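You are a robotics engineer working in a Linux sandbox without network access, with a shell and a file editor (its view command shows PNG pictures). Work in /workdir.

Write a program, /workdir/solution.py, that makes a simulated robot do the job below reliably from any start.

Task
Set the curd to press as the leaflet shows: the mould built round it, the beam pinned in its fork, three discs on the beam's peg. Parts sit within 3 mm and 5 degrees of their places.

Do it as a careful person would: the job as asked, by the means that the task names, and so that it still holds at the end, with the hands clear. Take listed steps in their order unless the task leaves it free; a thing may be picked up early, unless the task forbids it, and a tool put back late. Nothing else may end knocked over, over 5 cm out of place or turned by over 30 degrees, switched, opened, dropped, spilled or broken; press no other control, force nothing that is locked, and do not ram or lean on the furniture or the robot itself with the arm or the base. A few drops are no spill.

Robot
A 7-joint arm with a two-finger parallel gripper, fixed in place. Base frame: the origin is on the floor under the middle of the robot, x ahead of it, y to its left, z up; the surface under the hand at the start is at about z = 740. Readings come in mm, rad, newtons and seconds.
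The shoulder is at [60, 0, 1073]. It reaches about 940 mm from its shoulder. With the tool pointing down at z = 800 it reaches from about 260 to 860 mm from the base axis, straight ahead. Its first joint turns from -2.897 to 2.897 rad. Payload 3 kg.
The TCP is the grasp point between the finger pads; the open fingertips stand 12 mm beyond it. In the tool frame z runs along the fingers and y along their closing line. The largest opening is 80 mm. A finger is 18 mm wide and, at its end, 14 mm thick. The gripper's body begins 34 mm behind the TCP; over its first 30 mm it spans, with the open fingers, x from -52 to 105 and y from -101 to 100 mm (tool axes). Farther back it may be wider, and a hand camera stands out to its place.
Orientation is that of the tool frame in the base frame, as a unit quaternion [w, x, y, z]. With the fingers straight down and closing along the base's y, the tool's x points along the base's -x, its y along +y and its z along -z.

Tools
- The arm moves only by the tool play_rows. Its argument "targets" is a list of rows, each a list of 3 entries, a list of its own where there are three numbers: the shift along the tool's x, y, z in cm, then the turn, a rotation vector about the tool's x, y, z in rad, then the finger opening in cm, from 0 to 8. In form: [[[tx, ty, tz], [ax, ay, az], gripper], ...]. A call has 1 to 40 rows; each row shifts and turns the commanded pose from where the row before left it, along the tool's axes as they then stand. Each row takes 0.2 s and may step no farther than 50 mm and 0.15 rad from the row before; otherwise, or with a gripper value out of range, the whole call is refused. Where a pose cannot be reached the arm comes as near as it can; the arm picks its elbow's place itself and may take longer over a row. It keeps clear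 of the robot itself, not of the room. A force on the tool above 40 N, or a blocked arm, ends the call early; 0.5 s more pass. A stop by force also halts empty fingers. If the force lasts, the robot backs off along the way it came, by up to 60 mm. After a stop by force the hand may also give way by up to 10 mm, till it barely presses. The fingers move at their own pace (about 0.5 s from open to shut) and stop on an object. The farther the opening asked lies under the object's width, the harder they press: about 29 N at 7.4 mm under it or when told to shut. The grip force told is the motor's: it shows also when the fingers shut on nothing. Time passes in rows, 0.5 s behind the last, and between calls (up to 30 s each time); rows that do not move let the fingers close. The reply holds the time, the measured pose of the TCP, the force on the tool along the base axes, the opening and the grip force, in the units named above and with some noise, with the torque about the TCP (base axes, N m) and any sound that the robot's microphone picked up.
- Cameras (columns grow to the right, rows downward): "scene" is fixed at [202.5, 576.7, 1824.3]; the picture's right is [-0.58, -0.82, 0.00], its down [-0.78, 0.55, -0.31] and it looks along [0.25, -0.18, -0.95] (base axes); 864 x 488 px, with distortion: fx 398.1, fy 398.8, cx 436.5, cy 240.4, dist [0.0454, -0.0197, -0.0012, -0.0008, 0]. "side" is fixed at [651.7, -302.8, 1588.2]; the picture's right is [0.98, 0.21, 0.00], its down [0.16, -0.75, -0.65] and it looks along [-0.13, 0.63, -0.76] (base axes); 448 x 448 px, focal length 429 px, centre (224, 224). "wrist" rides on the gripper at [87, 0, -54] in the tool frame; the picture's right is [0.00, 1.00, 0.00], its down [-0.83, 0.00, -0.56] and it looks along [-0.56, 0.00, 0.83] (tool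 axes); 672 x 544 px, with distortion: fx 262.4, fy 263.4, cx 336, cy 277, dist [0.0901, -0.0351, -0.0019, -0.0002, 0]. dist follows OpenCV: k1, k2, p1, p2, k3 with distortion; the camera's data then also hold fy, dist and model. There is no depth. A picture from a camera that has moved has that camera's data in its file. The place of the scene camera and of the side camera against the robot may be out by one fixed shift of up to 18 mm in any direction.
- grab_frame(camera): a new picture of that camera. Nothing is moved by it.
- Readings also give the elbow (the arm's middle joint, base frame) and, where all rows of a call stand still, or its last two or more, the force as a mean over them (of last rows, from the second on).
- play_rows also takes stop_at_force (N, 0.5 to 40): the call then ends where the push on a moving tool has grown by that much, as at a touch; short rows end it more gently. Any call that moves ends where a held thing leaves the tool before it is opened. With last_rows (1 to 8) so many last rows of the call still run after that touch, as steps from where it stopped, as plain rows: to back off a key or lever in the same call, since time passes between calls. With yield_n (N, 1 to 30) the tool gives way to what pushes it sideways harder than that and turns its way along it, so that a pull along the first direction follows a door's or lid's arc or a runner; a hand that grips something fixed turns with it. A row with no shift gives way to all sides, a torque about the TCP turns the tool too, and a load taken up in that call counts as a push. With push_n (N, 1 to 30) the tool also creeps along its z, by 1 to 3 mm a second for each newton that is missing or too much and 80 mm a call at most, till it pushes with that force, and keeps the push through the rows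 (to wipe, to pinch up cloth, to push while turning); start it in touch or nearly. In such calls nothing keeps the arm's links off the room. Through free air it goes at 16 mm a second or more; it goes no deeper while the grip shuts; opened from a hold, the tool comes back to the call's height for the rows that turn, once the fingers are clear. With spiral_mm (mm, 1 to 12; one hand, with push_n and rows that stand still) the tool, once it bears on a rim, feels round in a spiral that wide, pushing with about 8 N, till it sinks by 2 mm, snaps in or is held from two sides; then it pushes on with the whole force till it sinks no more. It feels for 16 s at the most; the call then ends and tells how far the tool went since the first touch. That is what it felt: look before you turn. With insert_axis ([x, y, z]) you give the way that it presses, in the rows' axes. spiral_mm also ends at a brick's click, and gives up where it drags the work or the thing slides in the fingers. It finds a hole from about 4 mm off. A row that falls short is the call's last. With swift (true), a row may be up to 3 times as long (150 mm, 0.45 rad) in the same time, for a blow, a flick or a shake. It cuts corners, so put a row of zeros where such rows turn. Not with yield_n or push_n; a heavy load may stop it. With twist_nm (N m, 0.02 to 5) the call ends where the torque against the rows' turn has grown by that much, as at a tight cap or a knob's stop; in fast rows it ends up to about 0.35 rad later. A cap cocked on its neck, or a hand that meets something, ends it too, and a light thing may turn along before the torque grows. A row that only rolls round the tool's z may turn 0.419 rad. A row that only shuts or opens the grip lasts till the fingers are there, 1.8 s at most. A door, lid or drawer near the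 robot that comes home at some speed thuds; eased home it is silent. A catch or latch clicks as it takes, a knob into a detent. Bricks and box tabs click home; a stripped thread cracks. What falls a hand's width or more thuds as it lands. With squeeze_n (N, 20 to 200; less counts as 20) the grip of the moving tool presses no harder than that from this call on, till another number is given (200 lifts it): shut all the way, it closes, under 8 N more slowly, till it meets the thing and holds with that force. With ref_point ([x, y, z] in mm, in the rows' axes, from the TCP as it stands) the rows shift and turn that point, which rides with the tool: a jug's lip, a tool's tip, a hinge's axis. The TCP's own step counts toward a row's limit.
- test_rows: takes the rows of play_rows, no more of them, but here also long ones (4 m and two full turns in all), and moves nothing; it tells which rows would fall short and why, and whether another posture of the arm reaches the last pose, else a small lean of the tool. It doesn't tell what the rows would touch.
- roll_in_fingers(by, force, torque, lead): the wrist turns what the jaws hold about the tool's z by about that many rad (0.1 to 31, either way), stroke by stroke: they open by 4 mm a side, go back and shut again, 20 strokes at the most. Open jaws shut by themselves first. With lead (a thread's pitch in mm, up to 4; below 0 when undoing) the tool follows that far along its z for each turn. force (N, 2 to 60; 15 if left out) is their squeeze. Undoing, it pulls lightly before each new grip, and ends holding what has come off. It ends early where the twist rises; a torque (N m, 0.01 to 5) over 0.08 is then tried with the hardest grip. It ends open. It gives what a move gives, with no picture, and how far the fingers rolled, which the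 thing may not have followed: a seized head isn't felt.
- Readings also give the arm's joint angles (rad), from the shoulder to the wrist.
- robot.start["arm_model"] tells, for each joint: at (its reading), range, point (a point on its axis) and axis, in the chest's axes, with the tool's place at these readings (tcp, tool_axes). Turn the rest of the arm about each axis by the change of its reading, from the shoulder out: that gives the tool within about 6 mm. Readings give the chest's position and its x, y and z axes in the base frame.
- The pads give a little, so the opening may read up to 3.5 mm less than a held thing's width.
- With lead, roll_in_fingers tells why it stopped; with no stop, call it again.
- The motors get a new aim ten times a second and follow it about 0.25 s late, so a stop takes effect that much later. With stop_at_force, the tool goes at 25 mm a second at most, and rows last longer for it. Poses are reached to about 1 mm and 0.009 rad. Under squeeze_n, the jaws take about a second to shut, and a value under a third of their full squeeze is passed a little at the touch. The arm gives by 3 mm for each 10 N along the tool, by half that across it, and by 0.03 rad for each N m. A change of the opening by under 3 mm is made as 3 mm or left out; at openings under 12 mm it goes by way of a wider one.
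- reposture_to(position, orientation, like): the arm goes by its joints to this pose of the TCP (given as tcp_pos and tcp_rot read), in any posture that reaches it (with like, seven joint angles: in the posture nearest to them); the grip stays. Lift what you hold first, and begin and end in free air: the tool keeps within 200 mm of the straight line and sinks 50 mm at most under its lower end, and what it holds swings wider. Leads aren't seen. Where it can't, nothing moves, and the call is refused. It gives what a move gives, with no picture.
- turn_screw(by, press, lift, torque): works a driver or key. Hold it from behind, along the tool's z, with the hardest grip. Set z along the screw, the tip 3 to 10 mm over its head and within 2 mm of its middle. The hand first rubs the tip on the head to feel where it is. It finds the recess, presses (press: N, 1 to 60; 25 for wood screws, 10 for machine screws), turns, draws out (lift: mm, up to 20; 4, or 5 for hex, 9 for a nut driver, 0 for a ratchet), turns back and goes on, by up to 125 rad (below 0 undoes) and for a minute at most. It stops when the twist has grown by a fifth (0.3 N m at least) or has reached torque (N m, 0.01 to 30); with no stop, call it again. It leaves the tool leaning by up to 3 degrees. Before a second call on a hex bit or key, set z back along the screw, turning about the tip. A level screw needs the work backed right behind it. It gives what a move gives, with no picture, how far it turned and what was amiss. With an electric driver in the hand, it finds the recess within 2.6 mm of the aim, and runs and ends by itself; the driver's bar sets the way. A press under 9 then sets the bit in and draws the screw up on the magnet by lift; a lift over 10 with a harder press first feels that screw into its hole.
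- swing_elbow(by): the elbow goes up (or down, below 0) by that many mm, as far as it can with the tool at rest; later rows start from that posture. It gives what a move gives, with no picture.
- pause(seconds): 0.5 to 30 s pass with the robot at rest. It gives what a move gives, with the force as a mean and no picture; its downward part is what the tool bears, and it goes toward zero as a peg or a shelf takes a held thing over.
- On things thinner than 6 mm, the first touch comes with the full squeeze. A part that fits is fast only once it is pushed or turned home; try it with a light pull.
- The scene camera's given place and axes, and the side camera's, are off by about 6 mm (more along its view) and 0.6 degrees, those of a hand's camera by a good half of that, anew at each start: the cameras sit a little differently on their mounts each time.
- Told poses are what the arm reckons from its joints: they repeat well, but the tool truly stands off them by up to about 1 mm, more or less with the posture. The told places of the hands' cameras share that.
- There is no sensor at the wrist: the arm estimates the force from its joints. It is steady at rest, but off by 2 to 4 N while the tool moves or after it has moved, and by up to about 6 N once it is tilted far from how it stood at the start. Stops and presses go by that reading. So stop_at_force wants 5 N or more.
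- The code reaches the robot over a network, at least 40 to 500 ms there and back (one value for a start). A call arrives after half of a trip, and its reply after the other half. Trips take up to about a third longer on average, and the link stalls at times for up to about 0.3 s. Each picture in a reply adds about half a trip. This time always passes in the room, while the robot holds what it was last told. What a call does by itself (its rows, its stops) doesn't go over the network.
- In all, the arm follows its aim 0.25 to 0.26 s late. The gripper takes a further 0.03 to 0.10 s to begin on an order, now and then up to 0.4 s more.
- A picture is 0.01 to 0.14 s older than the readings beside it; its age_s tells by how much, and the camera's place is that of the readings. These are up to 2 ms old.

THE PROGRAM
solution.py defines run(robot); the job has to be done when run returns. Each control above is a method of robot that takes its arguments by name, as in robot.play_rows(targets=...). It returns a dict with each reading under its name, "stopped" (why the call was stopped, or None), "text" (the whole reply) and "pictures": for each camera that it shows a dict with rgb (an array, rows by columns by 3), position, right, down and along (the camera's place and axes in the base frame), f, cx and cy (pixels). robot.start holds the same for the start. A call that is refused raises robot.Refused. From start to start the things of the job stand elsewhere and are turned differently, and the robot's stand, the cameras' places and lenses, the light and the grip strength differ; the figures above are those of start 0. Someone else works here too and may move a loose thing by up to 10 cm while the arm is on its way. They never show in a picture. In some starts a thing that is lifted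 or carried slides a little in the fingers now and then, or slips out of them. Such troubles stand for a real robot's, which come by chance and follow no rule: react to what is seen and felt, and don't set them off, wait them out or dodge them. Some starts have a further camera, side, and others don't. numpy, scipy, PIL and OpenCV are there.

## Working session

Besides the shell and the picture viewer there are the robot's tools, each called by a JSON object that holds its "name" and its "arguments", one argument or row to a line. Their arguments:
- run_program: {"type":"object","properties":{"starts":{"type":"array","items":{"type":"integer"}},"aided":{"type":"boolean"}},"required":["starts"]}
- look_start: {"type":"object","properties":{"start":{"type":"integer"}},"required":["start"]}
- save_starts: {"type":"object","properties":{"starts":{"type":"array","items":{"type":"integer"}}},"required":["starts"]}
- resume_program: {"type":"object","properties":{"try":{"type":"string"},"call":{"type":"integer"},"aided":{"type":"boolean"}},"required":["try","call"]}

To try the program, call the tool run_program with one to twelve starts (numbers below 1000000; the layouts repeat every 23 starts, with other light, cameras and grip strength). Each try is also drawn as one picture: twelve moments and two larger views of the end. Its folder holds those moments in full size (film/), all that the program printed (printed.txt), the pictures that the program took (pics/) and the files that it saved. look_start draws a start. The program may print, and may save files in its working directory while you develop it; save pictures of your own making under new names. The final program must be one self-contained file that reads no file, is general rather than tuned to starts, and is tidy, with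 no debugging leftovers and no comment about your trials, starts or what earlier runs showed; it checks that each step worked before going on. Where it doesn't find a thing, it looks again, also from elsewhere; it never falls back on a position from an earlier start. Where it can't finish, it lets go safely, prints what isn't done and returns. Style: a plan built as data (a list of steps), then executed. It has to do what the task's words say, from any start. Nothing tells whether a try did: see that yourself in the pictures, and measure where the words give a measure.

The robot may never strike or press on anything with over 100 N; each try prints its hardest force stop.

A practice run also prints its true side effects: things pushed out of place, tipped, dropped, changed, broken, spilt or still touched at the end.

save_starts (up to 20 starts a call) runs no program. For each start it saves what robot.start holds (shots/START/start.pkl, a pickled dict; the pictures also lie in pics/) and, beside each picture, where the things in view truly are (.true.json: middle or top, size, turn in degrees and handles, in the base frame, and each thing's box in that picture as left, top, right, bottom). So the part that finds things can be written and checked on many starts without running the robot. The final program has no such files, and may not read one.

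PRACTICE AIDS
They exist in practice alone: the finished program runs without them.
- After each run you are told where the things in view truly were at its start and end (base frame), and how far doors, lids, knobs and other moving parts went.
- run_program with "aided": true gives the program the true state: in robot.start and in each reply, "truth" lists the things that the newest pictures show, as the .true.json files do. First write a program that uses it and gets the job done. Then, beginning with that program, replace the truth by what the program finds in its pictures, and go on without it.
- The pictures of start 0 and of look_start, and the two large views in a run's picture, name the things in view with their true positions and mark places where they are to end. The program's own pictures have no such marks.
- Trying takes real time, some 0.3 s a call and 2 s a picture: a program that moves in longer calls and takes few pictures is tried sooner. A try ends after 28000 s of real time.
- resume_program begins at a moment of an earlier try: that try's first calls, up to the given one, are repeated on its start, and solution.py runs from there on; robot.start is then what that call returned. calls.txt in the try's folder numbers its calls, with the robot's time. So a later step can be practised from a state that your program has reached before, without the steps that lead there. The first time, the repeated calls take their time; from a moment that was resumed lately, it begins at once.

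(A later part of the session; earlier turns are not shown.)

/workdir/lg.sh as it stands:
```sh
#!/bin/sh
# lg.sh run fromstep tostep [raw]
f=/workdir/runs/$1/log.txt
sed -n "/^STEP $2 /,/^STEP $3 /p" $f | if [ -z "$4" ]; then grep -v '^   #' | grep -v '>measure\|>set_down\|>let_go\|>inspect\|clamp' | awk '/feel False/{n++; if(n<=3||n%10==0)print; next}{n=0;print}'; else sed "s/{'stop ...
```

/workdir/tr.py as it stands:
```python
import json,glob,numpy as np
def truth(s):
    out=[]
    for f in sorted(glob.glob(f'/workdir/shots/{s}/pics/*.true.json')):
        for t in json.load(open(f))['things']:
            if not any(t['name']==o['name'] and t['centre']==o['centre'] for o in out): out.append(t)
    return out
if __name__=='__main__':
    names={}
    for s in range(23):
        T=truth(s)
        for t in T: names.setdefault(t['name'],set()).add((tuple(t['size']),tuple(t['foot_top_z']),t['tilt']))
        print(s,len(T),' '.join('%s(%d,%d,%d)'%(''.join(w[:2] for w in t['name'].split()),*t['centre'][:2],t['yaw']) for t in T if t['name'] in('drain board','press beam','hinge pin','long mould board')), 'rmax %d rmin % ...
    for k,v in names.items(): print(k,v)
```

```bash
cd /workdir; sed -n 261,520p src/h_job.py
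```

```text
            self.reach(body, move.pick, move.opening)
            arm.grip(0, squeeze_n=20)
            room.held, room.in_hand, arm.held_width = body, inv(move.grip.pose), CURD_H
            self.draw_out()
            room.travel(raised(move.goal @ move.grip.pose, 20))
            arm.feel(raised(arm.aim, -25), 0, pace=2.0)
            self.let_go()
            self.find_again(body)
        return bool(move.grip)

    def drag(self, body):
        """Slide a part that cannot be gripped to where it can, with the shut fingertips on top of it."""
        room, arm, self.part = self.room, self.arm, body
        tool, shift = self.planner.drag(body, room.others(body), lambda pose: room.on_table(pose[:3, 3], 40))
        if tool is None:
            raise Trouble(f"there is no way to grip the {body.kind.name}")
        arm.feel(raised(self.reach(body, raised(tool, 4), 0), -10), 0, force=5.0)
        pressed = raised(arm.tool, -3.5)
        arm.play([pressed] * 2)
        arm.play(straight(pressed, shifted(pressed, shift), 4), stop_at_force=14)
        body.pose = shifted(body.pose, (arm.tool - pressed)[:3, 3] * (1, 1, 0))
        self.rise()
        self.find_again(body)

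    def find_again(self, body):
        self.part = None
        self.room.lose(body)
        self.room.find_lost()

    def check_hand(self, view, plain=PLAIN):
        """See how the part sits between the fingers; tells whether that is plain, or as plain as it gets."""
        room, body, (before, clarity) = self.room, self.room.held, self.glance
        score, pose = seat_in_hand(body.kind, body.pose, view, [near_fits], plain)
        if score < plain and before:
            score, pose = seat_in_hand(body.kind, body.pose, Still([before, view]), [near_fits, far_fits], plain)
        body.pose, room.in_hand, self.glance = pose, inv(view.tool) @ pose, (view, score)
        return score > min(plain, clarity - 0.1)

    def carry(self, target):
        """Take the held part to above a tool pose, with a look at it before and after the way across."""
        room, arm = self.room, self.arm
        for end in (lambda: arm.aim, target):
            room.travel(self.planner.clear_above(end(), *room.setting()))
            for _ in range(3):
                if self.check_hand(room.look()):
                    break
                arm.move(raised(arm.aim, 20), within=3.0)

    def set_down(self, step, entry, goal):
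        """Bring the held part before its place, line it up by sight, and feel it in."""
        room, arm, seat, taken = self.room, self.arm, inv(entry) @ goal, self.room.in_hand
        sides = np.where((seat @ inv(room.in_hand))[:2, 3] >= 0, 1, -1)

        def tool_at(leg, height, aside):
            dip = sides * leg.dip
            motion = frame((*(sides * leg.shift + aside), height), (-dip[1], dip[0], 0))
            return inv(room.skew) @ entry @ motion @ seat @ inv(room.in_hand)

        def position():
            return (inv(entry) @ room.skew @ arm.tool @ room.in_hand @ inv(seat))[:3, 3]

        def go_in():
            aside = np.zeros(2)
            for leg in step.legs:
                near = 1.8 - min(leg.height, 0)
                aside = aside - leg.truing * step.drift(room.bodies) @ entry[:3, :2]
                spots, centre, depth = [], aside, np.inf
                while not arm.feel(tool_at(leg, leg.height, aside), 0.5 if leg.snug else near, force=leg.force):
                    if leg.snug:
                        aside = np.where(leg.shift, position()[:2] - sides * leg.shift, aside)
                        break
                    if position()[2] < depth - 2.5:
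                        spots, centre, depth = leg.spots(), aside, position()[2]
                    if not spots:
                        return leg is step.legs[-1] and position()[2] < min(10, step.rim - 4)
                    aside, above = centre + spots.pop(0), position()[2] + 2.5
                    arm.follow([shifted(arm.aim, 2.5 * entry[:3, 2]), tool_at(leg, above, aside)])
            return True

        def before_place(height):
            moved = np.linalg.norm(offset(room.in_hand, taken) * (1, 1, 1, 60, 60, 60)) > 4
            if moved and np.isinf(self.planner.cost(goal @ inv(room.in_hand), arm.width + PLAY, room.others(room.held))):
                raise Trouble(f"the {room.held.kind.name} has slid too far in the fingers")
            return tool_at(step.legs[0], step.rim + height, (0, 0))

        room.skew = np.eye(4)
        self.carry(lambda: raised(before_place(10), 20))
        for enough in (PLAIN, np.inf, np.inf):
            for height in (10, 25, 8, 25, 8):
                arm.move(before_place(height), pace=10)
                view = room.look()
                plain = self.check_hand(view if step is PARK else room.anchor(view, step.base), enough)
                if plain and distance(arm.tool, before_place(height)) < 1.5:
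                    break
            arm.move(before_place(4), within=0.6)
            if go_in():
                return
            arm.move(shifted(arm.aim, (step.rim + 25 - position()[2]) * entry[:3, 2]), pace=3, within=3.0)
            self.glance = (room.look(), 1.0)
        raise Trouble(f"the {room.held.kind.name} does not go in")

    def let_go(self):
        room, arm, body = self.room, self.arm, self.room.held
        body.pose, room.held, self.part = room.skew @ arm.tool @ room.in_hand, None, body
        arm.grip(arm.width + 2 * PLAY + 1)
        self.rise()
        self.part = None

    def rise(self):
        """Take the empty hand up until it has room to open, and open it."""
        self.arm.move(self.planner.clear_above(raised(self.arm.aim, 30), 80, self.room.bodies), pace=7, within=3.0)
        self.arm.grip(80)

    def park(self, goal):
        self.set_down(PARK, flat(*goal[:2, 3], TABLE_Z), goal)
        self.room.held.parked = True
        self.let_go()

    def put_aside(self, body, limit=np.inf):
        """Bring a part to where it is easier to take; tells whether there was a way within the limit."""
        move = self.detour(body, limit)
        if move.grip:
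            self.take(body, move)
            self.park(move.goal)
        elif np.isinf(limit) and not (body.kind is CURD and self.fetch(body)):
            self.drag(body)
        return bool(move.grip) or np.isinf(limit)

    # ---- checking

    def judge(self, body, views):
        """Fit a part near its goal: whether it is to be seen there at all, and its pose."""
        others = self.room.others(body)
        if body.built:
            share, count = support(body.shape, body.pose, views, others, 2.0)
            if count < 100 or share > 0.75:
                return True, body.pose
        starts = beside(body.goal, 3)[:5] + [body.pose] + [body.goal @ tip for tip in TIPS]
        score, pose = best_fit(body.kind, starts, views, others, IN_PLACE)
        return score > (0.2 if body.built else 0.5), pose

    def inspect(self, step, body):
        """See that a part has come to sit in its place, and that what was built before still does."""
        room, middle = self.room, apply(body.goal, BEAM_HOLE if body.kind is BEAM else body.shape.centre)
        doubtful = dict.fromkeys([part for part in room.bodies[1:] if part.built] + [body])
        base = PRESS if step.base is BEAM else step.base
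        views = [room.anchor(room.look(), base)]
        for turns in ((1.5, 0), (-1.3, 2.9)):
            views += [room.anchor(view, base) for view in room.look_at(middle, turns, 190, (0.7, 0.45, 0.9, 0.2))]
            room.follow_lever(views)
            for part in list(doubtful):
                seen, pose = doubtful[part] = self.judge(part, views)
                if seen and part.built and sits(part, pose, part.built.tolerance + 1, 0.08):
                    del doubtful[part]
                elif seen and part is body and sits(part, pose, step.tolerance, 0.06):
                    del doubtful[part]
                    body.pose = nudged(body.goal, offset(pose, body.goal) * step.play)
                    body.built, room.bodies = step, room.others(body) + [body]
            if not doubtful:
                return
        for part, (seen, pose) in doubtful.items():
            part.built, part.pose = None, pose
            if not seen:
                room.lose(part)
        room.find_lost()

    # ---- going through the plan

    def attempt(self, step):
        """Take a step, or do what has to come before it."""
        room, goal = self.room, step.place(self.room.bodies)
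        body, move = self.direct(step, room.bodies)
        loose = [other for other in room.others(body) if other.kind in GRIPS and other.built not in PLAN[:PLAN.index(step)]]
        over = [other for other in loose if lies_over(other, body.shape, goal) or lies_over(other, *body)]
        if over:
            later = [other for other in loose if other.built]
            self.put_aside(later[-1] if later else max(over, key=lambda other: other.middle[2]))
            return
        awkward = not move.grip or move.cost > AWKWARD + 2 and not body.parked
        if awkward and self.put_aside(body, move.cost - 2):
            return
        self.take(body, move)
        self.set_down(step, goal @ step.axes, move.goal)
        self.let_go()
        body.goal = shifted(move.goal, -step.drift(room.bodies))
        self.inspect(step, body)

    def advance(self, steps):
        """Work on the first of the steps that is not done; tells whether all are."""
        for step in self.undone(steps)[:1]:
            self.attempt(step)
        return not self.undone(steps)

    def make_way(self):
        """Move aside the parts that would be hard to get at later; tells whether none is left to move."""
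        moved = [self.put_aside(body, cost - 1.5) and np.isinf(cost)
                 for body, cost in self.in_the_way() if lie_of(body) == 0 and not body.holder]
        return not any(moved)

    def put_down(self):
        """Set the held part on the table: upright if the hand can do that, else turned as it is, else back."""
        room, body = self.room, self.room.held
        self.draw_out()
        grip, as_it_is = Grip(inv(room.in_hand), self.arm.width, 0), frame(rot=(self.arm.tool @ room.in_hand)[:3, :3])
        for lie in (*LIES[body.kind], raised(as_it_is, -lowest(body.shape, as_it_is))):
            cost, goal = self.planner.put(body.kind, grip, self.parking(body, lie), room.others(body))
            if np.isfinite(cost):
                return self.park(goal)
        self.park(self.origin)

    def free_hand(self):
        """Put down what is still held, and take the hand clear."""
        room, arm = self.room, self.arm
        if room.held and arm.width > arm.held_width - 3.5:
            return self.put_down()
        if room.held:
            self.part, room.held.pose, room.held = room.held, arm.tool @ room.in_hand, None
        arm.grip(arm.opening or (arm.width > 3) * (arm.width + 2 * PLAY))
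        self.rise()

    def recover(self):
        """After trouble: free the hand and find again what may have been moved."""
        room = self.room
        self.free_hand()
        if not self.part:
            return room.find_lost()
        holder = self.part.holder
        moved = holder and evidence(holder.kind, holder.pose, [room.look()], room.others(holder)) < 0.3
        self.find_again(holder if moved else self.part)

    def insist(self, action, *args):
        """Repeat an action until it says that it is done, recovering from troubles; else tells what is wrong."""
        reason, troubled = "it does not come to sit right", False
        for _ in range(TRIES):
            try:
                if troubled:
                    self.recover()
                troubled = False
                if action(*args):
                    return None
            except (Trouble, self.room.robot.Refused) as trouble:
                reason, troubled = str(trouble), True
        with suppress(Trouble, self.room.robot.Refused):
            self.free_hand()
        return reason


def run(robot):
    job = Job(robot)
    reason = job.insist(job.room.survey)
    if not reason:
        job.insist(job.make_way)
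    for count in range(len(PLAN)):
        reason = reason or job.insist(job.advance, PLAN[:count + 1])
    if reason:
        print(f"Stopped: {reason}. Not done: " + "; ".join(step.text for step in job.undone(PLAN)) + ".")
    else:
        print("The curd is set to press.")
```

```bash
cd /workdir; cat dbg.py traces.py mk.sh build.sh dev.py; for s in 50 60 61 56; do echo == $s; tail -1 runs/026_start$s/log.txt | cut -c1-600; done
```

```text
# ======================= dev only
import pickle, os, sys, traceback, time
np.set_printoptions(suppress=True, linewidth=200, precision=2)
CFG = dict(resume=None, steps=None, max=1300)
KINDS = {k.name: k for k in (PRESS, BEAKER, DRAIN, SHORT, LONG, CURD, LID, PEG, BEAM, PIN, DISC, RACK, REST, LEAFLET)}
LOG = open('log.txt', 'w')
def log(*a): print(*a, file=LOG, flush=True)
def p6(v): return '(%.1f %.1f %.1f | %.1f %.1f %.1f)' % (*v[:3], *np.degrees(v[3:]))
def pT(T): return '[%.1f %.1f %.1f yaw %.1f tilt %.1f]' % (*T[:3, 3], np.degrees(yaw_of(T)), np.degrees(np.arccos(np.clip(abs(T[2, 2]), 0, 1))))
class Proxy:
    def __init__(s, r, start, n=0): s.r, s.start, s.n, s.Refused, s.last, s.pics = r, start, n, r.Refused, r.start, 0
    seen, truth = [], []
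    def watch(s, rep):
        T = s.truth = rep.get('truth') or []
        for t in T['things'] if isinstance(T, dict) else T:
            key = (t['name'], t['centre'], t['yaw'], t['tilt'])
            if not any(k[0] == key[0] and np.abs(np.subtract(k[1], key[1])).max() < 1.5 for k in s.seen):
                s.seen.append(key)
                if s.n > 50: log('    TRUTH', *key)
    def __getattr__(s, name):
        def call(**k):
            try: rep = getattr(s.r, name)(**k)
            except s.r.Refused as e:
                s.n += 1; log('   #%d %s REFUSED %s' % (s.n, name, e)); raise
            s.n += 1
            if s.n > CFG['max']: raise KeyError('too many calls')
            if 'tcp_pos' in rep: s.last = rep
            o = {a: (np.round(b, 2).tolist() if a == 'insert_axis' else b) for a, b in k.items() if a != 'targets'}
            if name == 'grab_frame': s.pics += 1; log('   #%d picture %d' % (s.n, s.pics)); s.watch(rep)
            elif 'tcp_pos' in rep:
                extra = {a: b for a, b in rep.items() if a not in ('t', 'tcp_pos', 'tcp_rot', 'force', 'moment', 'grip_width', 'grasp_force', 'joint angles', 'elbow', 'chest position', 'chest axes', 'pictures', 'text', 'truth', 'mean force', "joints allow a turn about the tool's z of") and b}
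                log('   #%d t%.0f %s %s %s -> %s F%s w%.1f g%.0f %s' % (s.n, rep.get('t', 0), name[:4], len(k.get('targets', [])), o or '', np.array(rep['tcp_pos']), np.array(rep['force']), rep['grip_width'], rep['grasp_force'], str(extra.get('stopped') or extra).replace('the commanded pose', 'cp').replace('the force on the tool', 'F').replace("changed by as much as was asked; cp now lies on the row's line, as far along as the tool got", '')[:330] if extra else ''))
            return rep
        return call
def trace(cls, name, after=None):
    f = getattr(cls, name)
    def g(self, *a, **k):
        log(' >' + name, *[x.kind.name if isinstance(x, Body) else x.name if isinstance(x, Kind) else '' for x in a])
        r = f(self, *a, **k)
        if after: log(' <' + name, after(self, r, *a))
        return r
    setattr(cls, name, g)
def enc(R, k, v):
    if k == 'holder': return R.bodies.index(v) if v in R.bodies else None
    if k == 'built' and v in PLAN: return ('step', PLAN.index(v))
    return v
def dump(job, name):
    R = job.room
    pickle.dump(dict(bodies=[(b.kind.name, {k: enc(R, k, v) for k, v in vars(b).items() if k not in ('kind', 'shape')}) for b in R.bodies], rim=R.rim, biases=R.biases, mount=R.mount, table=R.table, n=R.robot.n,
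                     start={k: v for k, v in R.robot.start.items() if k != 'truth'}), open(name, 'wb'))
def load(robot, f):
    d = pickle.load(open(f, 'rb'))
    job = Job(Proxy(robot, d['start'], d['n'])); R = job.room
    for n, v in d['bodies']:
        b = Body(KINDS[n], v['pose']); vars(b).update(v); R.bodies.append(b)
        if isinstance(b.built, tuple): b.built = PLAN[b.built[1]]
    for b in R.bodies: b.holder = None if b.holder is None else R.bodies[b.holder]
    R.biases = d.get('biases', []); R.mount, R.table, R.rim = d['mount'], d['table'], d['rim']; R.arm.read(robot.start); R.arm.aim = R.arm.tool; R.arm.opening = min(80, R.arm.width)
    return job
def inB(R, T): return inv(R.bodies[0].pose) @ T
def mv(m): return 'none' if not m.grip else 'cost %.1f grip %s lean %.0f open %.1f' % (m.cost, m.grip.pose[:3, 3], np.degrees(np.arcsin(m.pick[2, 0])), m.opening)
_d = Job.direct
def d_(self, step, bodies):
    r = _d(self, step, bodies)
    if bodies is self.room.bodies: log(' direct', mv(r[1]))
    return r
Job.direct = d_
trace(Job, 'detour', lambda j, r, b, *a: '%s %s %s' % (b.kind.name, mv(r), r.grip and pT(r.goal)))
trace(Job, 'in_the_way', lambda j, r: [(b.kind.name, round(c, 1)) for b, c in r])
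trace(Job, 'measure', lambda j, r, b, v: '%s ev %.2f' % (pT(b.pose), evidence(b.kind, b.pose, v[-1:], j.room.others(b))))
trace(Planner, 'clasp', lambda s, r, *a: mv(r)); trace(Job, 'take'); trace(Job, 'set_down'); trace(Job, 'let_go'); trace(Job, 'drag'); trace(Job, 'put_down')
trace(Room, 'find', lambda R, r, *a: '%s %s' % (r, pT(R.bodies[-1].pose)))
trace(Search, 'fallen', lambda s, r, k, p: '%.2f %s' % (r[0], r[1] is not None and pT(r[1])))
trace(Planner, 'drag', lambda s, r, *a: r[0] is not None and '%s %s' % (pT(r[0]), r[1]))
_ch = Job.check_hand
def ch(self, view, *a):
    R = self.room; before = R.in_hand; had = self.glance[0]
    view.pic = R.robot.pics
    note('hand', self, R.held, skew=R.skew, glance=had and getattr(had, 'pic', R.robot.pics - 1)); r = _ch(self, view, *a)
    d = offset(R.in_hand, before)
    log(' check_hand %s %.2f still %.2f change %s skew@tool %s' % (r, hold_score(R.held.kind, R.held.pose, view), self.glance[1], p6(d), p6(offset(R.skew @ self.arm.tool, self.arm.tool))))
    if np.linalg.norm(d * (1, 1, 1, 60, 60, 60)) > 3: EVENTS.append('%d:slid %.0f/%.0f' % (CUR[0], np.linalg.norm(d[:3]), np.degrees(np.linalg.norm(d[3:]))))
    return r
Job.check_hand = ch
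_feel = Arm.feel
def feel(self, target, near, **k):
    r = _feel(self, target, near, **k); R = JOB[0].room
    if R.held: T = inB(R, R.skew @ self.tool @ R.in_hand); log('  feel', r, 'part', pT(T))
    return r
Arm.feel = feel
def t_init(self, text):
    Exception.__init__(self, text); log(' TROUBLE', text); EVENTS.append('%d:%s' % (CUR[0], text[:40]))
Trouble.__init__ = t_init
trace(Job, 'recover')
CUR, DATA = [-1], []
def note(what, job, body, **more):
    R = job.room; T = R.robot.truth
    DATA.append(dict(what=what, step=CUR[0], pic=R.robot.pics, body=R.bodies.index(body), bodies=[(b.kind.name, b.pose, bool(b.built)) for b in R.bodies], mount=R.mount, table=R.table, in_hand=R.in_hand, width=job.arm.width, truth=T, **more))
    pickle.dump(DATA, open('data.pkl', 'wb'))
_in = Job.inspect
def ins(self, step, body):
    note('inspect', self, body, goal=body.goal); was = [b for b in self.room.bodies if b.built] + [body]; r = _in(self, step, body)
    for b in was:
        if not b.built: EVENTS.append('%d:unbuilt %s' % (CUR[0], b.kind.name))
    return r
Job.inspect = ins
_j = Job.judge
def judge(self, body, views):
    r = _j(self, body, views)
    if r[1] is not body.pose: log('  judge', body.kind.name, bool(body.built), r[0], 'ev %.2f' % evidence(body.kind, r[1], views, self.room.others(body)), 'miss', p6(offset(r[1], body.goal)), 'views', len(views))
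    return r
Job.judge = judge
trace(Job, 'inspect', lambda j, r, st, b: 'built %s' % bool(b.built))
JOB, EVENTS = [], []
def run(robot):
    i, reason = -1, None
    try:
        if CFG['resume']: job = load(robot, CFG['resume'][0]); first = CFG['resume'][1]; JOB.append(job)
        else:
            job = Job(Proxy(robot, robot.start)); JOB.append(job); reason = job.insist(job.room.survey); first = -1
            log('SURVEY', [(b.kind.name[:5]) for b in job.room.bodies], 'lost', [l[0].name for l in job.room.lost])
        if first < 0: dump(job, 'state-1.pkl'); job.insist(job.make_way)
        for i, step in enumerate(PLAN):
            if i < first or (CFG['steps'] and i >= CFG['steps']): continue
            CUR[0] = i; dump(job, 'state%d.pkl' % i); log('STEP', i, step.text, 'after call', job.room.robot.n)
            reason = job.insist(job.advance, PLAN[:i + 1])
            if reason: break
        dump(job, 'state14.pkl')
        print('STOPPED %d %s' % (i, reason) if reason else 'DONE', EVENTS[:12]); log('STOPPED' if reason else 'DONE', reason, EVENTS)
    except Exception:
        log(traceback.format_exc()); print('FAILED step', i, EVENTS[:6], traceback.format_exc()[-160:]); log('FAILED', i, EVENTS)
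#!/bin/sh
# usage: mk.sh [run step [laststep]]  -> dev build
cd /workdir
if [ -n "$1" ] && [ "$1" != "-" ]; then echo "CFG['resume']=('/workdir/runs/$1/state$2.pkl',$2)" > /tmp/cfg.py; python3 -c "import pickle;print('call',pickle.load(open('/workdir/runs/$1/state$2.pkl','rb'))['n'])"; else : > /tmp/cfg.py; fi
[ -n "$3" ] && echo "CFG['steps']=$3" >> /tmp/cfg.py
./build.sh dbg.py traces.py /tmp/cfg.py
#!/bin/sh
cd /workdir; cat src/[a-h]_*.py $@ > solution.py; python3 -c "import ast;ast.parse(open('solution.py').read())" && wc -l solution.py
import sys,pickle,glob,json,time,os
for f in sorted(glob.glob('/workdir/src/[a-h]_*.py')): exec(compile(open(f).read(),f,'exec'))
from mont import tile
from tr import truth
rad,deg=np.radians,np.degrees
np.set_printoptions(suppress=True,linewidth=170)
def survey_views(s): return [View(pickle.load(open(f,'rb'))['pictures']['wrist'],80) for f in sorted(glob.glob(f'/workdir/runs/011_start{s}/snap*.pkl'))]
KN={'whey beaker':(BEAKER,0,0),'drain board':(DRAIN,0,11.4),'short mould board':(SHORT,0,0),'long mould board':(LONG,0,0),'curd bundle':(CURD,0,0),'pressing board':(LID,0,0),'pressing peg':(PEG,0,0),'press beam':(BEAM,0,0),'hinge pin':(PIN,0,-14),'iron disc':(DISC,0,0)}
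def true_bodies(T):
    B=[]
    for t in T:
        if t['name'] in KN:
            k,dx,dy=KN[t['name']]; B.append(Body(k,flat(*t['centre'][:2],762 if k is PIN else t['foot_top_z'][0],rad(t['yaw']))@flat(dx,dy,0)))
    bs=[b for b in B if b.kind in(SHORT,LONG)]; B.append(Body(RACK,flat(*np.mean([b.pose[:2,3] for b in bs],0),740,yaw_of(bs[0].pose))))
    B.append(Body(REST,[b for b in B if b.kind is PIN][0].pose@inv(CRADLE)))
    return B
def draw(v,bodies,k=2,only=None,gamma=.75):
    im=cv2.resize((255*(v.rgb[:,:,::-1]/255)**gamma).astype(np.uint8),None,fx=k,fy=k,interpolation=cv2.INTER_CUBIC)
    for sh,T in (bodies if only is None else only):
        P,t,l=sh.edges(apply(inv(T),v.eye))[:3]; P=apply(T,P); ok=v.sees(P,bodies)
        for u in v.project(P[ok]): cv2.circle(im,tuple(np.round(((u+.5)*k-.5)*16).astype(int)),12,(0,255,0),-1,cv2.LINE_AA,4)
    return im
KINDS={k.name:k for k in (PRESS,BEAKER,DRAIN,SHORT,LONG,CURD,LID,PEG,BEAM,PIN,DISC,RACK,REST,LEAFLET)}
def world(s):
    W,M=pickle.load(open(f'/workdir/v/world{s}.pkl','rb')); return [Body(KINDS[n],T) for n,T in W],M
def pic(f):
    d=json.load(open(f[:-4]+'.json')); d=d.get('camera',d) if isinstance(d.get('camera'),dict) else d
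    d['rgb']=cv2.imread(f)[:,:,::-1]; return d
def wrist_files(run): return sorted(glob.glob(f'/workdir/runs/{run}/pics/*wrist.png'),key=lambda f:int(os.path.basename(f).split('_')[0]))
def run_views(run,M=None,width=80):
    V=[View(pic(f),width,M) for f in wrist_files(run)[1:]]
    tab=table_colour(V[:10])
    for v in V: v.table=tab
    return V
def state(run,i):
    d=pickle.load(open(f'/workdir/runs/{run}/state{i}.pkl','rb')); B=[]
    for n,v in d['bodies']:
        b=Body(KINDS[n],v['pose']); vars(b).update(v); B.append(b)
    return B,d['mount'],d['table']
def rview(run,n,M,tab,width=80):
    return View(pic(wrist_files(run)[n]),width,M,tab,bias_of(run) if run>='023' else (0,0,0))
import functools,re
@functools.cache
def bias_of(run):
    F=wrist_files(run); W=[]; last=None
    for l in open(f'/workdir/runs/{run}/log.txt'):
        m=re.search(r'-> \[([^\]]*)\] F',l)
        if m: last=np.array(m.group(1).split(),float)
        m=re.search(r'picture (\d+)',l)
        if m and last is not None and len(W)<60: W.append((told_pose(json.load(open(F[int(m.group(1))][:-4]+'.json')))@inv(CAMERA))[:3,3]-last)
    return np.median(W,0)
def anchored(v,B,without=()):
    press=B[0].pose; parts=[b for b in B if b.built and b not in without]
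    seen=refine(Group(parts,press),press,[v],[b for b in B if b not in parts],ANCHOR,(4,3,2,2)); v.correct(press@inv(seen)); return v
def crop(im,v,P,half,k):
    c=((v.project(np.asarray(P,float))+.5)*k).astype(int); im=cv2.copyMakeBorder(im,half,half,half,half,cv2.BORDER_CONSTANT); return im[c[1]:c[1]+2*half,c[0]:c[0]+2*half]
def data(run): return pickle.load(open(f'/workdir/runs/{run}/data.pkl','rb'))
def scene_of(run,d):
    B=[Body(KINDS[n],T,built) for n,T,built in d['bodies']]; v=rview(run,d['pic'],d['mount'],d['table'],d['width'])
    if 'skew' in d: v.correct(d['skew'])
    return B,B[d['body']],v
def label(im,t): cv2.putText(im,t,(4,16),0,.5,(0,255,255),1,cv2.LINE_AA); return im
== 50
STOPPED the short board is not where it was ['3:it slipped out of the fingers', '3:the short board is not to be seen', '3:the short board is not where it was', '3:the short board is not where it was', '3:the short board is not where it was', '3:the short board is not to be seen', '3:the short board is not to be seen', '3:the short board is not to be seen', '3:the short board is not where it was', '3:the short board is not where it was']
== 60
STOPPED the arm does not reach its aim ['8:the pressing peg is not where it was', '8:there is no way to grip the pressing peg', '8:the arm does not reach its aim', '8:the arm does not reach its aim', '8:the arm does not reach its aim', '8:the arm does not reach its aim', '8:the arm does not reach its aim']
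== 61
STOPPED the disc is not where it was ['5:slid 4/3', '5:slid 2/3', '13:unbuilt disc', '13:the disc is not where it was', '13:the disc is not where it was', '13:the disc is not where it was', '13:the disc is not where it was', '13:the disc is not where it was']
== 56
STOPPED there is no way to grip the curd ['-1:there is no way to grip the curd', '-1:there is no way to grip the curd', '-1:there is no way to grip the curd', '-1:there is no way to grip the curd', '-1:it slipped out of the fingers', '0:the beaker is not where it was', '4:there is no way to grip the curd', '4:there is no way to grip the curd', '4:there is no way to grip the curd', '4:there is no way to grip the curd', '4:there is no way to grip the curd', '4:there is no way to grip the curd', '4:there is no way to grip the curd', '4:there is no way to grip the curd', '4:there is no way to grip
```

```bash
cd /workdir; ./lg.sh 026_start50 3 4 | head -70; ls runs/026_start50
```

```text
STEP 3 short board into the outer groove after call 126
 direct cost 0.0 grip [18.  0. 53.] lean -0 open 18.0
 >take short board 
 <measure [150.2 609.7 746.2 yaw -130.5 tilt 0.0] ev 0.91
 <measure [149.9 609.6 746.2 yaw -130.6 tilt 0.1] ev 0.79
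    TRUTH short mould board [150.0, 609.0, 860.0] 49.0 0
 check_hand True 1.03 still 1.03 change (0.0 -0.1 0.0 | -0.0 -0.0 0.0) skew@tool (0.0 0.0 0.0 | 0.0 0.0 0.0)
 TROUBLE it slipped out of the fingers
 >recover
 >find short board  
    TRUTH short mould board [84.0, 276.0, 4.0] 78.0 90
 >fallen short board 
 <fallen 0.33 [144.8 567.5 807.8 yaw 48.6 tilt 89.6]
 >fallen short board 
 <fallen 0.40 [85.5 570.7 764.0 yaw 139.1 tilt 90.0]
 <find False [358.2 533.7 801.6 yaw -135.1 tilt 0.1]
 TROUBLE the short board is not to be seen
 >recover
 >find short board  
 >fallen short board 
 <fallen 0.28 [167.2 605.5 764.3 yaw 55.0 tilt 2.2]
 >fallen short board 
 <fallen 0.44 [111.5 624.5 752.0 yaw 49.5 tilt 0.0]
 <find True [111.5 624.5 752.0 yaw 49.5 tilt 0.0]
 direct cost 0.0 grip [18.  0. 53.] lean 0 open 18.0
 >take short board 
 TROUBLE the short board is not where it was
 >recover
 >find short board  
 >fallen short board 
 <fallen 0.39 [112.6 670.9 771.3 yaw -130.6 tilt 87.3]
 >fallen short board 
 <fallen 0.42 [145.4 603.5 754.0 yaw 49.1 tilt 0.0]
 <find True [145.4 603.5 754.0 yaw 49.1 tilt 0.0]
 direct cost 0.0 grip [18.  0. 53.] lean -0 open 18.0
 >take short board 
 <measure [149.2 598.9 754.0 yaw 47.9 tilt 0.0] ev 0.51
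 TROUBLE the short board is not where it was
 >recover
 >find short board  
 >fallen short board 
 <fallen 0.43 [116.2 667.7 768.5 yaw 48.8 tilt 83.9]
 >fallen short board 
 <fallen 0.40 [111.1 624.5 752.0 yaw 49.5 tilt 0.0]
 <find True [116.2 667.7 768.5 yaw 48.8 tilt 83.9]
 direct none
 >detour short board 
 <detour short board none None
 >drag short board
 >drag short board  
 <drag [145.6 641.8 791.5 yaw 134.9 tilt 14.3] [42.48 42.37  0.  ]
 <measure [114.8 668.9 768.6 yaw 49.0 tilt 84.0] ev 0.45
 TROUBLE the short board is not where it was
 >recover
 >find short board  
 >fallen short board 
 <fallen 0.37 [164.8 627.1 771.6 yaw 52.1 tilt 87.2]
 >fallen short board 
 <fallen 0.40 [111.1 624.2 752.0 yaw 49.7 tilt 0.0]
 <find False [358.2 533.7 801.6 yaw -135.1 tilt 0.1]
 TROUBLE the short board is not to be seen
 >recover
 >find short board  
 >fallen short board 
 <fallen 0.35 [119.0 669.6 772.5 yaw 39.7 tilt 89.0]
 >fallen short board 
 <fallen 0.40 [85.3 570.7 764.0 yaw 138.7 tilt 90.0]
 <find False [358.2 533.7 801.6 yaw -135.1 tilt 0.1]
 TROUBLE the short board is not to be seen
 >recover
calls.txt
data.pkl
film
film.png
log.txt
pics
printed.txt
solution.py
state-1.pkl
state0.pkl
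state1.pkl
state14.pkl
state2.pkl
state3.pkl
```

View /workdir/runs/026_start50/film.png

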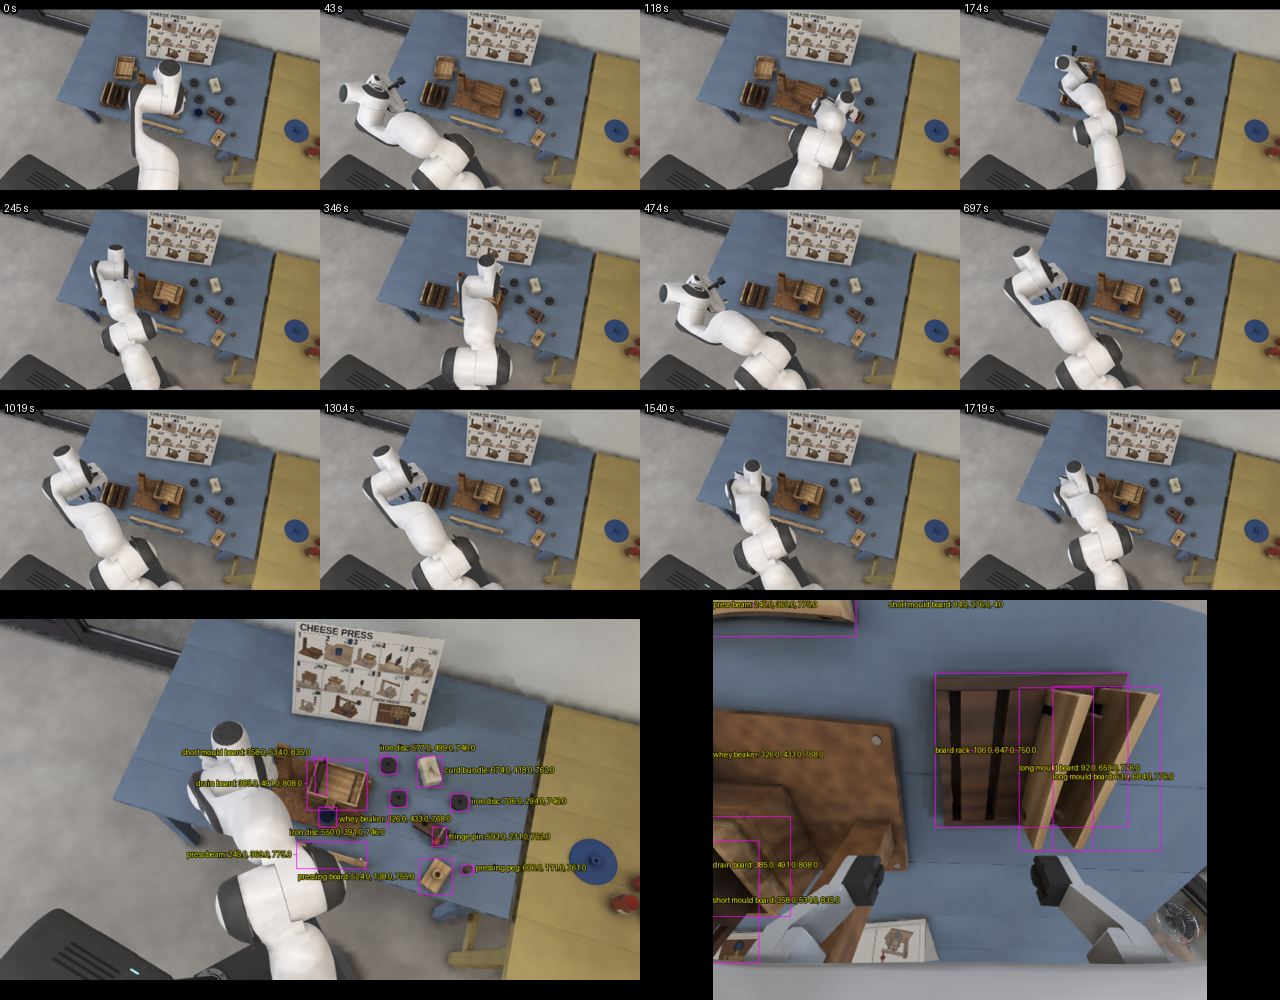

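```bash
cd /workdir; W=260 ./lg.sh 026_start50 3 4 raw | head -36; grep -n "" runs/026_start50/calls.txt | sed -n 135,143p | cut -c1-400
```

```text
STEP 3 short board into the outer groove after call 126
 direct cost 0.0 grip [18.  0. 53.] lean -0 open 18.0
 >take short board 
   #127 t304 play 13  -> [138.3 595.4 895.7] F[-1.1 -0.8  1.8] w79.8 g0 
   #128 t306 play 3  -> [138.3 595.4 895.8] F[-1.1 -0.9  1.9] w18.1 g0 
   #129 t307 play 2  -> [138.9 596.5 895.9] F[-0.8 -0.9  1.7] w18.1 g0 
   #130 picture 39
 >measure short board 
 <measure [150.2 609.7 746.2 yaw -130.5 tilt 0.0] ev 0.91
   #131 t309 play 4  -> [138.2 596.5 836.7] F[-0.5 -0.4 -0.9] w18.1 g0 
   #132 picture 40
 >measure short board 
 <measure [149.9 609.6 746.2 yaw -130.6 tilt 0.1] ev 0.79
   #133 t311 play 2  -> [137.9 596.  830.5] F[ 0.4 -0.8  1.7] w18.1 g0 
   #134 t314 play 11 S7 -> [137.9 596.1 799.3] F[-0.6 -1.7  2. ] w18.1 g0 
   #135 t316 play 3 {'squeeze_n': 200} -> [137.9 596.1 799.2] F[-0.5 -1.6  2.2] w8.0 g27 
   #136 t318 play 6  -> [138.1 596.  819.2] F[-1.3 -1.3 -1.4] w8.0 g27 
 >set_down   
   #137 t320 play 8  -> [138.3 595.9 879.2] F[ 0.  -1.1 -0.7] w8.0 g27 
   #138 picture 41
    TRUTH short mould board [150.0, 609.0, 860.0] 49.0 0
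 check_hand True 1.03 still 1.03 change (0.0 -0.1 0.0 | -0.0 -0.0 0.0) skew@tool (0.0 0.0 0.0 | 0.0 0.0 0.0)
   #139 t324 play 24  -> [ 336.3  509.6 1023.6] F[-1.2 -0.6 -0.3] w0.0 g21 stop 14: the held thing left the tool; cp is now the measured one
 TROUBLE it slipped out of the fingers
 >recover
   #140 t326 play 3  -> [ 336.4  509.4 1023.8] F[-1.7  0.  -0.1] w0.0 g21 {'heard': 'thud, thud'}
   #141 t328 play 6  -> [ 336.9  508.9 1053.2] F[-0.3 -0.8 -2.3] w0.0 g21 
   #142 t330 play 3  -> [ 336.9  508.9 1053.1] F[-0.2 -0.7 -2.3] w80.0 g0 
 >find short board  
   #143 t338 play 37  -> [392.  569.9 961.2] F[-0.7 -1.8  1.4] w80.0 g0 
   #144 picture 42
    TRUTH short mould board [84.0, 276.0, 4.0] 78.0 90
   #145 t342 play 13  -> [412.  518.8 961.1] F[-0.3 -0.8  0.5] w80.0 g0 
   #146 picture 43
   #147 t346 play 14  -> [379.2 468.4 961. ] F[ 0.4  0.  -0.1] w80.0 g0 
   #148 picture 44
135:135 315.8 s play_rows
136:136 317.8 s play_rows
137:137 320.3 s play_rows
138:138 320.6 s grab_frame
139:139 324.3 s play_rows
140:140 325.7 s play_rows
141:141 327.8 s play_rows
142:142 329.6 s play_rows
143:143 337.9 s play_rows
```

```bash
cd /workdir; for r in runs/02[346]_*; do echo $r $(tail -1 $r/log.txt | cut -c1-330); done
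```

```text
runs/023_start10 STOPPED there is no way to grip the curd ['-1:there is no way to grip the curd', '-1:there is no way to grip the curd', '-1:there is no way to grip the curd', '-1:there is no way to grip the curd', '-1:there is no way to grip the curd', '-1:there is no way to grip the curd', '-1:there is no way to grip the curd', '-1:there is no
runs/023_start12 DONE None ['4:it slipped out of the fingers', '7:it slipped out of the fingers', '8:it slipped out of the fingers']
runs/023_start13 DONE None []
runs/023_start5 STOPPED the beaker is not where it was ['0:it slipped out of the fingers', '0:the beaker is not where it was', '0:the beaker is not where it was', '0:the beaker is not where it was', '0:the beaker is not where it was', '0:the beaker is not where it was', '0:the beaker is not where it was']
runs/023_start6 DONE None ['11:the disc is not where it was']
runs/023_start9 DONE None ['0:the beaker is not where it was']
runs/024_start10 DONE None ['6:slid 5/0']
runs/024_start24 DONE None []
runs/024_start25 DONE None ['9:unbuilt beam']
runs/024_start26 DONE None []
runs/024_start30 DONE None []
runs/024_start31 DONE None ['4:unbuilt curd']
runs/024_start34 FAILED -1 ['-1:the press is not to be seen', '-1:the press is not to be seen', '-1:the press is not to be seen', '-1:the press is not to be seen', '-1:the press is not to be seen', '-1:the press is not to be seen', '-1:the press is not to be seen', '-1:the press is not to be seen', '-1:the press is not to be seen', '-1:the press
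runs/024_start40 DONE None ['1:slid 4/1', '13:the disc is not where it was']
runs/024_start41 FAILED 13 ['0:the beaker is not where it was', '1:the drain board is not where it was', '1:slid 2/3', '4:unbuilt curd', '6:slid 8/0', '10:it slipped out of the fingers']
runs/024_start44 DONE None ['0:the beaker is not where it was', '7:the pressing board does not go in', '7:the pressing board is not where it was', '12:it slipped out of the fingers', '13:slid 7/0']
runs/024_start45 FAILED 10 ['9:unbuilt beam', '9:unbuilt beam', '9:the fingers met something beside the bea', '10:slid 1/5', '10:slid 2/5', '10:the hinge pin has slid too far in the fi', '10:slid 1/4', '10:slid 1/5', '10:the hinge pin has slid too far in the fi']
runs/024_start5 FAILED 13 ['5:the long board does not go in', '12:it slipped out of the fingers']
runs/026_start34 DONE None ['8:slid 2/3']
runs/026_start45 DONE None ['1:the drain board is not where it was']
runs/026_start46 DONE None ['5:slid 6/0', '7:slid 6/0', '10:slid 1/7', '13:slid 1/4']
runs/026_start50 STOPPED the short board is not where it was ['3:it slipped out of the fingers', '3:the short board is not to be seen', '3:the short board is not where it was', '3:the short board is not where it was', '3:the short board is not where it was', '3:the short board is not to be seen', '3:the short board is not to be seen', '3:the sho
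runs/026_start51 DONE None []
runs/026_start56 STOPPED there is no way to grip the curd ['-1:there is no way to grip the curd', '-1:there is no way to grip the curd', '-1:there is no way to grip the curd', '-1:there is no way to grip the curd', '-1:it slipped out of the fingers', '0:the beaker is not where it was', '4:there is no way to grip the curd', '4:there is no way to
runs/026_start60 STOPPED the arm does not reach its aim ['8:the pressing peg is not where it was', '8:there is no way to grip the pressing peg', '8:the arm does not reach its aim', '8:the arm does not reach its aim', '8:the arm does not reach its aim', '8:the arm does not reach its aim', '8:the arm does not reach its aim']
runs/026_start61 STOPPED the disc is not where it was ['5:slid 4/3', '5:slid 2/3', '13:unbuilt disc', '13:the disc is not where it was', '13:the disc is not where it was', '13:the disc is not where it was', '13:the disc is not where it was', '13:the disc is not where it was']
runs/026_start62 DONE None ['1:slid 3/2', '8:slid 1/3', '13:it slipped out of the fingers']
runs/026_start64 DONE None ['9:slid 20/12', '9:unbuilt beam', '13:unbuilt disc', '13:the disc is not where it was']
runs/026_start65 DONE None ['1:slid 4/3']
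runs/026_start66 DONE None ['2:slid 3/3', '4:the curd is not where it was']
```

```bash
cd /workdir; W=230 ./lg.sh 026_start60 8 9 | head -50; W=230 ./lg.sh 026_start60 8 9 raw | grep -B12 -A8 -m1 "does not reach"
```

```text
STEP 8 pressing peg into its socket after call 280
 direct cost 1.4 grip [ 0.    0.   36.15] lean -16 open 31.6
 >take pressing peg 
 <measure [650.6 566.5 740.0 yaw 90.0 tilt 0.0] ev 0.95
    TRUTH pressing peg [563.0, 598.0, 751.0] 70.0 90
 TROUBLE the pressing peg is not where it was
 >recover
 >find pressing peg  
 >fallen pressing peg 
 <fallen 0.91 [543.7 604.8 750.8 yaw -19.8 tilt 90.0]
 <find True [543.7 604.8 750.8 yaw -19.8 tilt 90.0]
 direct none
 >detour pressing peg 
 <detour pressing peg none None
 >drag pressing peg
 >drag pressing peg  
 <drag [576.6 597.4 779.2 yaw 44.9 tilt 18.9] [-63.56  63.72   0.  ]
 <measure [543.0 604.5 750.8 yaw -18.7 tilt 90.0] ev 0.97
 <measure [543.0 604.4 750.8 yaw -18.5 tilt 90.0] ev 0.88
 >find pressing peg  
    TRUTH pressing peg [531.0, 622.0, 751.0] 69.0 90
 >fallen pressing peg 
 <fallen 0.91 [511.3 629.9 750.9 yaw -21.8 tilt 90.0]
 <find True [511.3 629.9 750.9 yaw -21.8 tilt 90.0]
 direct none
 >detour pressing peg 
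 <detour pressing peg none None
 >drag pressing peg
 >drag pressing peg  
 <drag [521.8 619.9 782.0 yaw 179.3 tilt 34.3] [-42.38  42.48   0.  ]
 <measure [510.4 630.3 750.9 yaw -21.4 tilt 90.0] ev 0.76
 <measure [510.2 631.4 750.9 yaw -22.0 tilt 90.0] ev 0.79
 >find pressing peg  
    TRUTH pressing peg [533.0, 624.0, 751.0] 76.0 90
 >fallen pressing peg 
 <fallen 0.92 [512.2 628.4 750.8 yaw -13.4 tilt 90.0]
 <find True [512.2 628.4 750.8 yaw -13.4 tilt 90.0]
 direct none
 >detour pressing peg 
 <detour pressing peg none None
 >drag pressing peg
 >drag pressing peg  
 <drag [522.1 615.2 779.9 yaw 179.3 tilt 34.3] [-42.38  42.48   0.  ]
 <measure [511.9 628.5 750.8 yaw -12.7 tilt 90.0] ev 0.81
 <measure [511.8 628.5 750.8 yaw -12.7 tilt 90.0] ev 0.68
 >find pressing peg  
    TRUTH pressing peg [534.0, 628.0, 751.0] 71.0 90
 >fallen pressing peg 
 <fallen 0.90 [513.6 634.4 750.8 yaw -18.9 tilt 90.0]
 <find True [513.6 634.4 750.8 yaw -18.9 tilt 90.0]
 >detour pressing peg 
 <detour pressing peg none None
 >drag pressing peg
 >drag pressing peg  
 <drag False
 TROUBLE there is no way to grip the pressing peg
 >recover
   #410 t986 play 3  -> [464.3 682.6 961.2] F[ 1.5 -0.1  0.7] w79.5 g0 
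   #411 t988 play 19  -> [ 463.8  680.4 1007.7] F[ 0.1  0.1 -0.9] w79.5 g0 {'out of reach, approached as far as the arm can': 'row 8 (row 8: the arm is stretched; short by 7.0 mm and 0.0 rad)'}
   #412 t990 play 12  -> [ 463.1  679.5 1014.1] F[ 0.8 -0.4  0.5] w79.5 g0 {'out of reach, approached as far as the arm can': 'row 2 (row 2: the arm is stretched; short by 7.0 mm and 0.0 rad)'}
   #413 t990 play 11  -> [ 461.4  678.3 1020.2] F[ 1.   0.2 -0.3] w79.5 g0 {'out of reach, approached as far as the arm can': 'row 2 (row 2: the arm is stretched; short by 8.0 mm and 0.0 rad)'}
   #414 t992 play 10  -> [ 462.5  677.5 1026.9] F[ 1.9  0.4 -0.4] w79.5 g0 {'out of reach, approached as far as the arm can': 'row 2 (row 2: the arm is stretched; short by 6.0 mm and 0.0 rad)'}
 TROUBLE the arm does not reach its aim
 >recover
   #415 t993 play 3  -> [ 462.4  677.4 1026.9] F[ 1.9  0.5 -0.3] w79.5 g0 
   #416 t994 play 19  -> [ 461.   676.2 1032.9] F[1.7 0.  1.8] w79.5 g0 {'out of reach, approached as far as the arm can': 'row 2 (row 2: the arm is stretched; short by 7.0 mm and 0.0 rad)'}
   #417 t995 play 18  -> [ 460.5  675.1 1039.3] F[1.8 1.2 0.1] w79.5 g0 {'out of reach, approached as far as the arm can': 'row 2 (row 2: the arm is stretched; short by 8.0 mm and 0.0 rad)'}
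   #418 t996 play 17  -> [ 459.7  673.7 1045.8] F[1.2 0.7 1.4] w79.5 g0 {'out of reach, approached as far as the arm can': 'row 2 (row 2: the arm is stretched; short by 7.0 mm and 0.0 rad)'}
   #419 t997 play 16  -> [ 458.6  672.2 1052.4] F[ 2.3 -0.9  0.7] w79.5 g0 {'out of reach, approached as far as the arm can': 'row 2 (row 2: the arm is stretched; short by 8.0 mm and 0.0 rad)'}
 TROUBLE the arm does not reach its aim
 >recover
```

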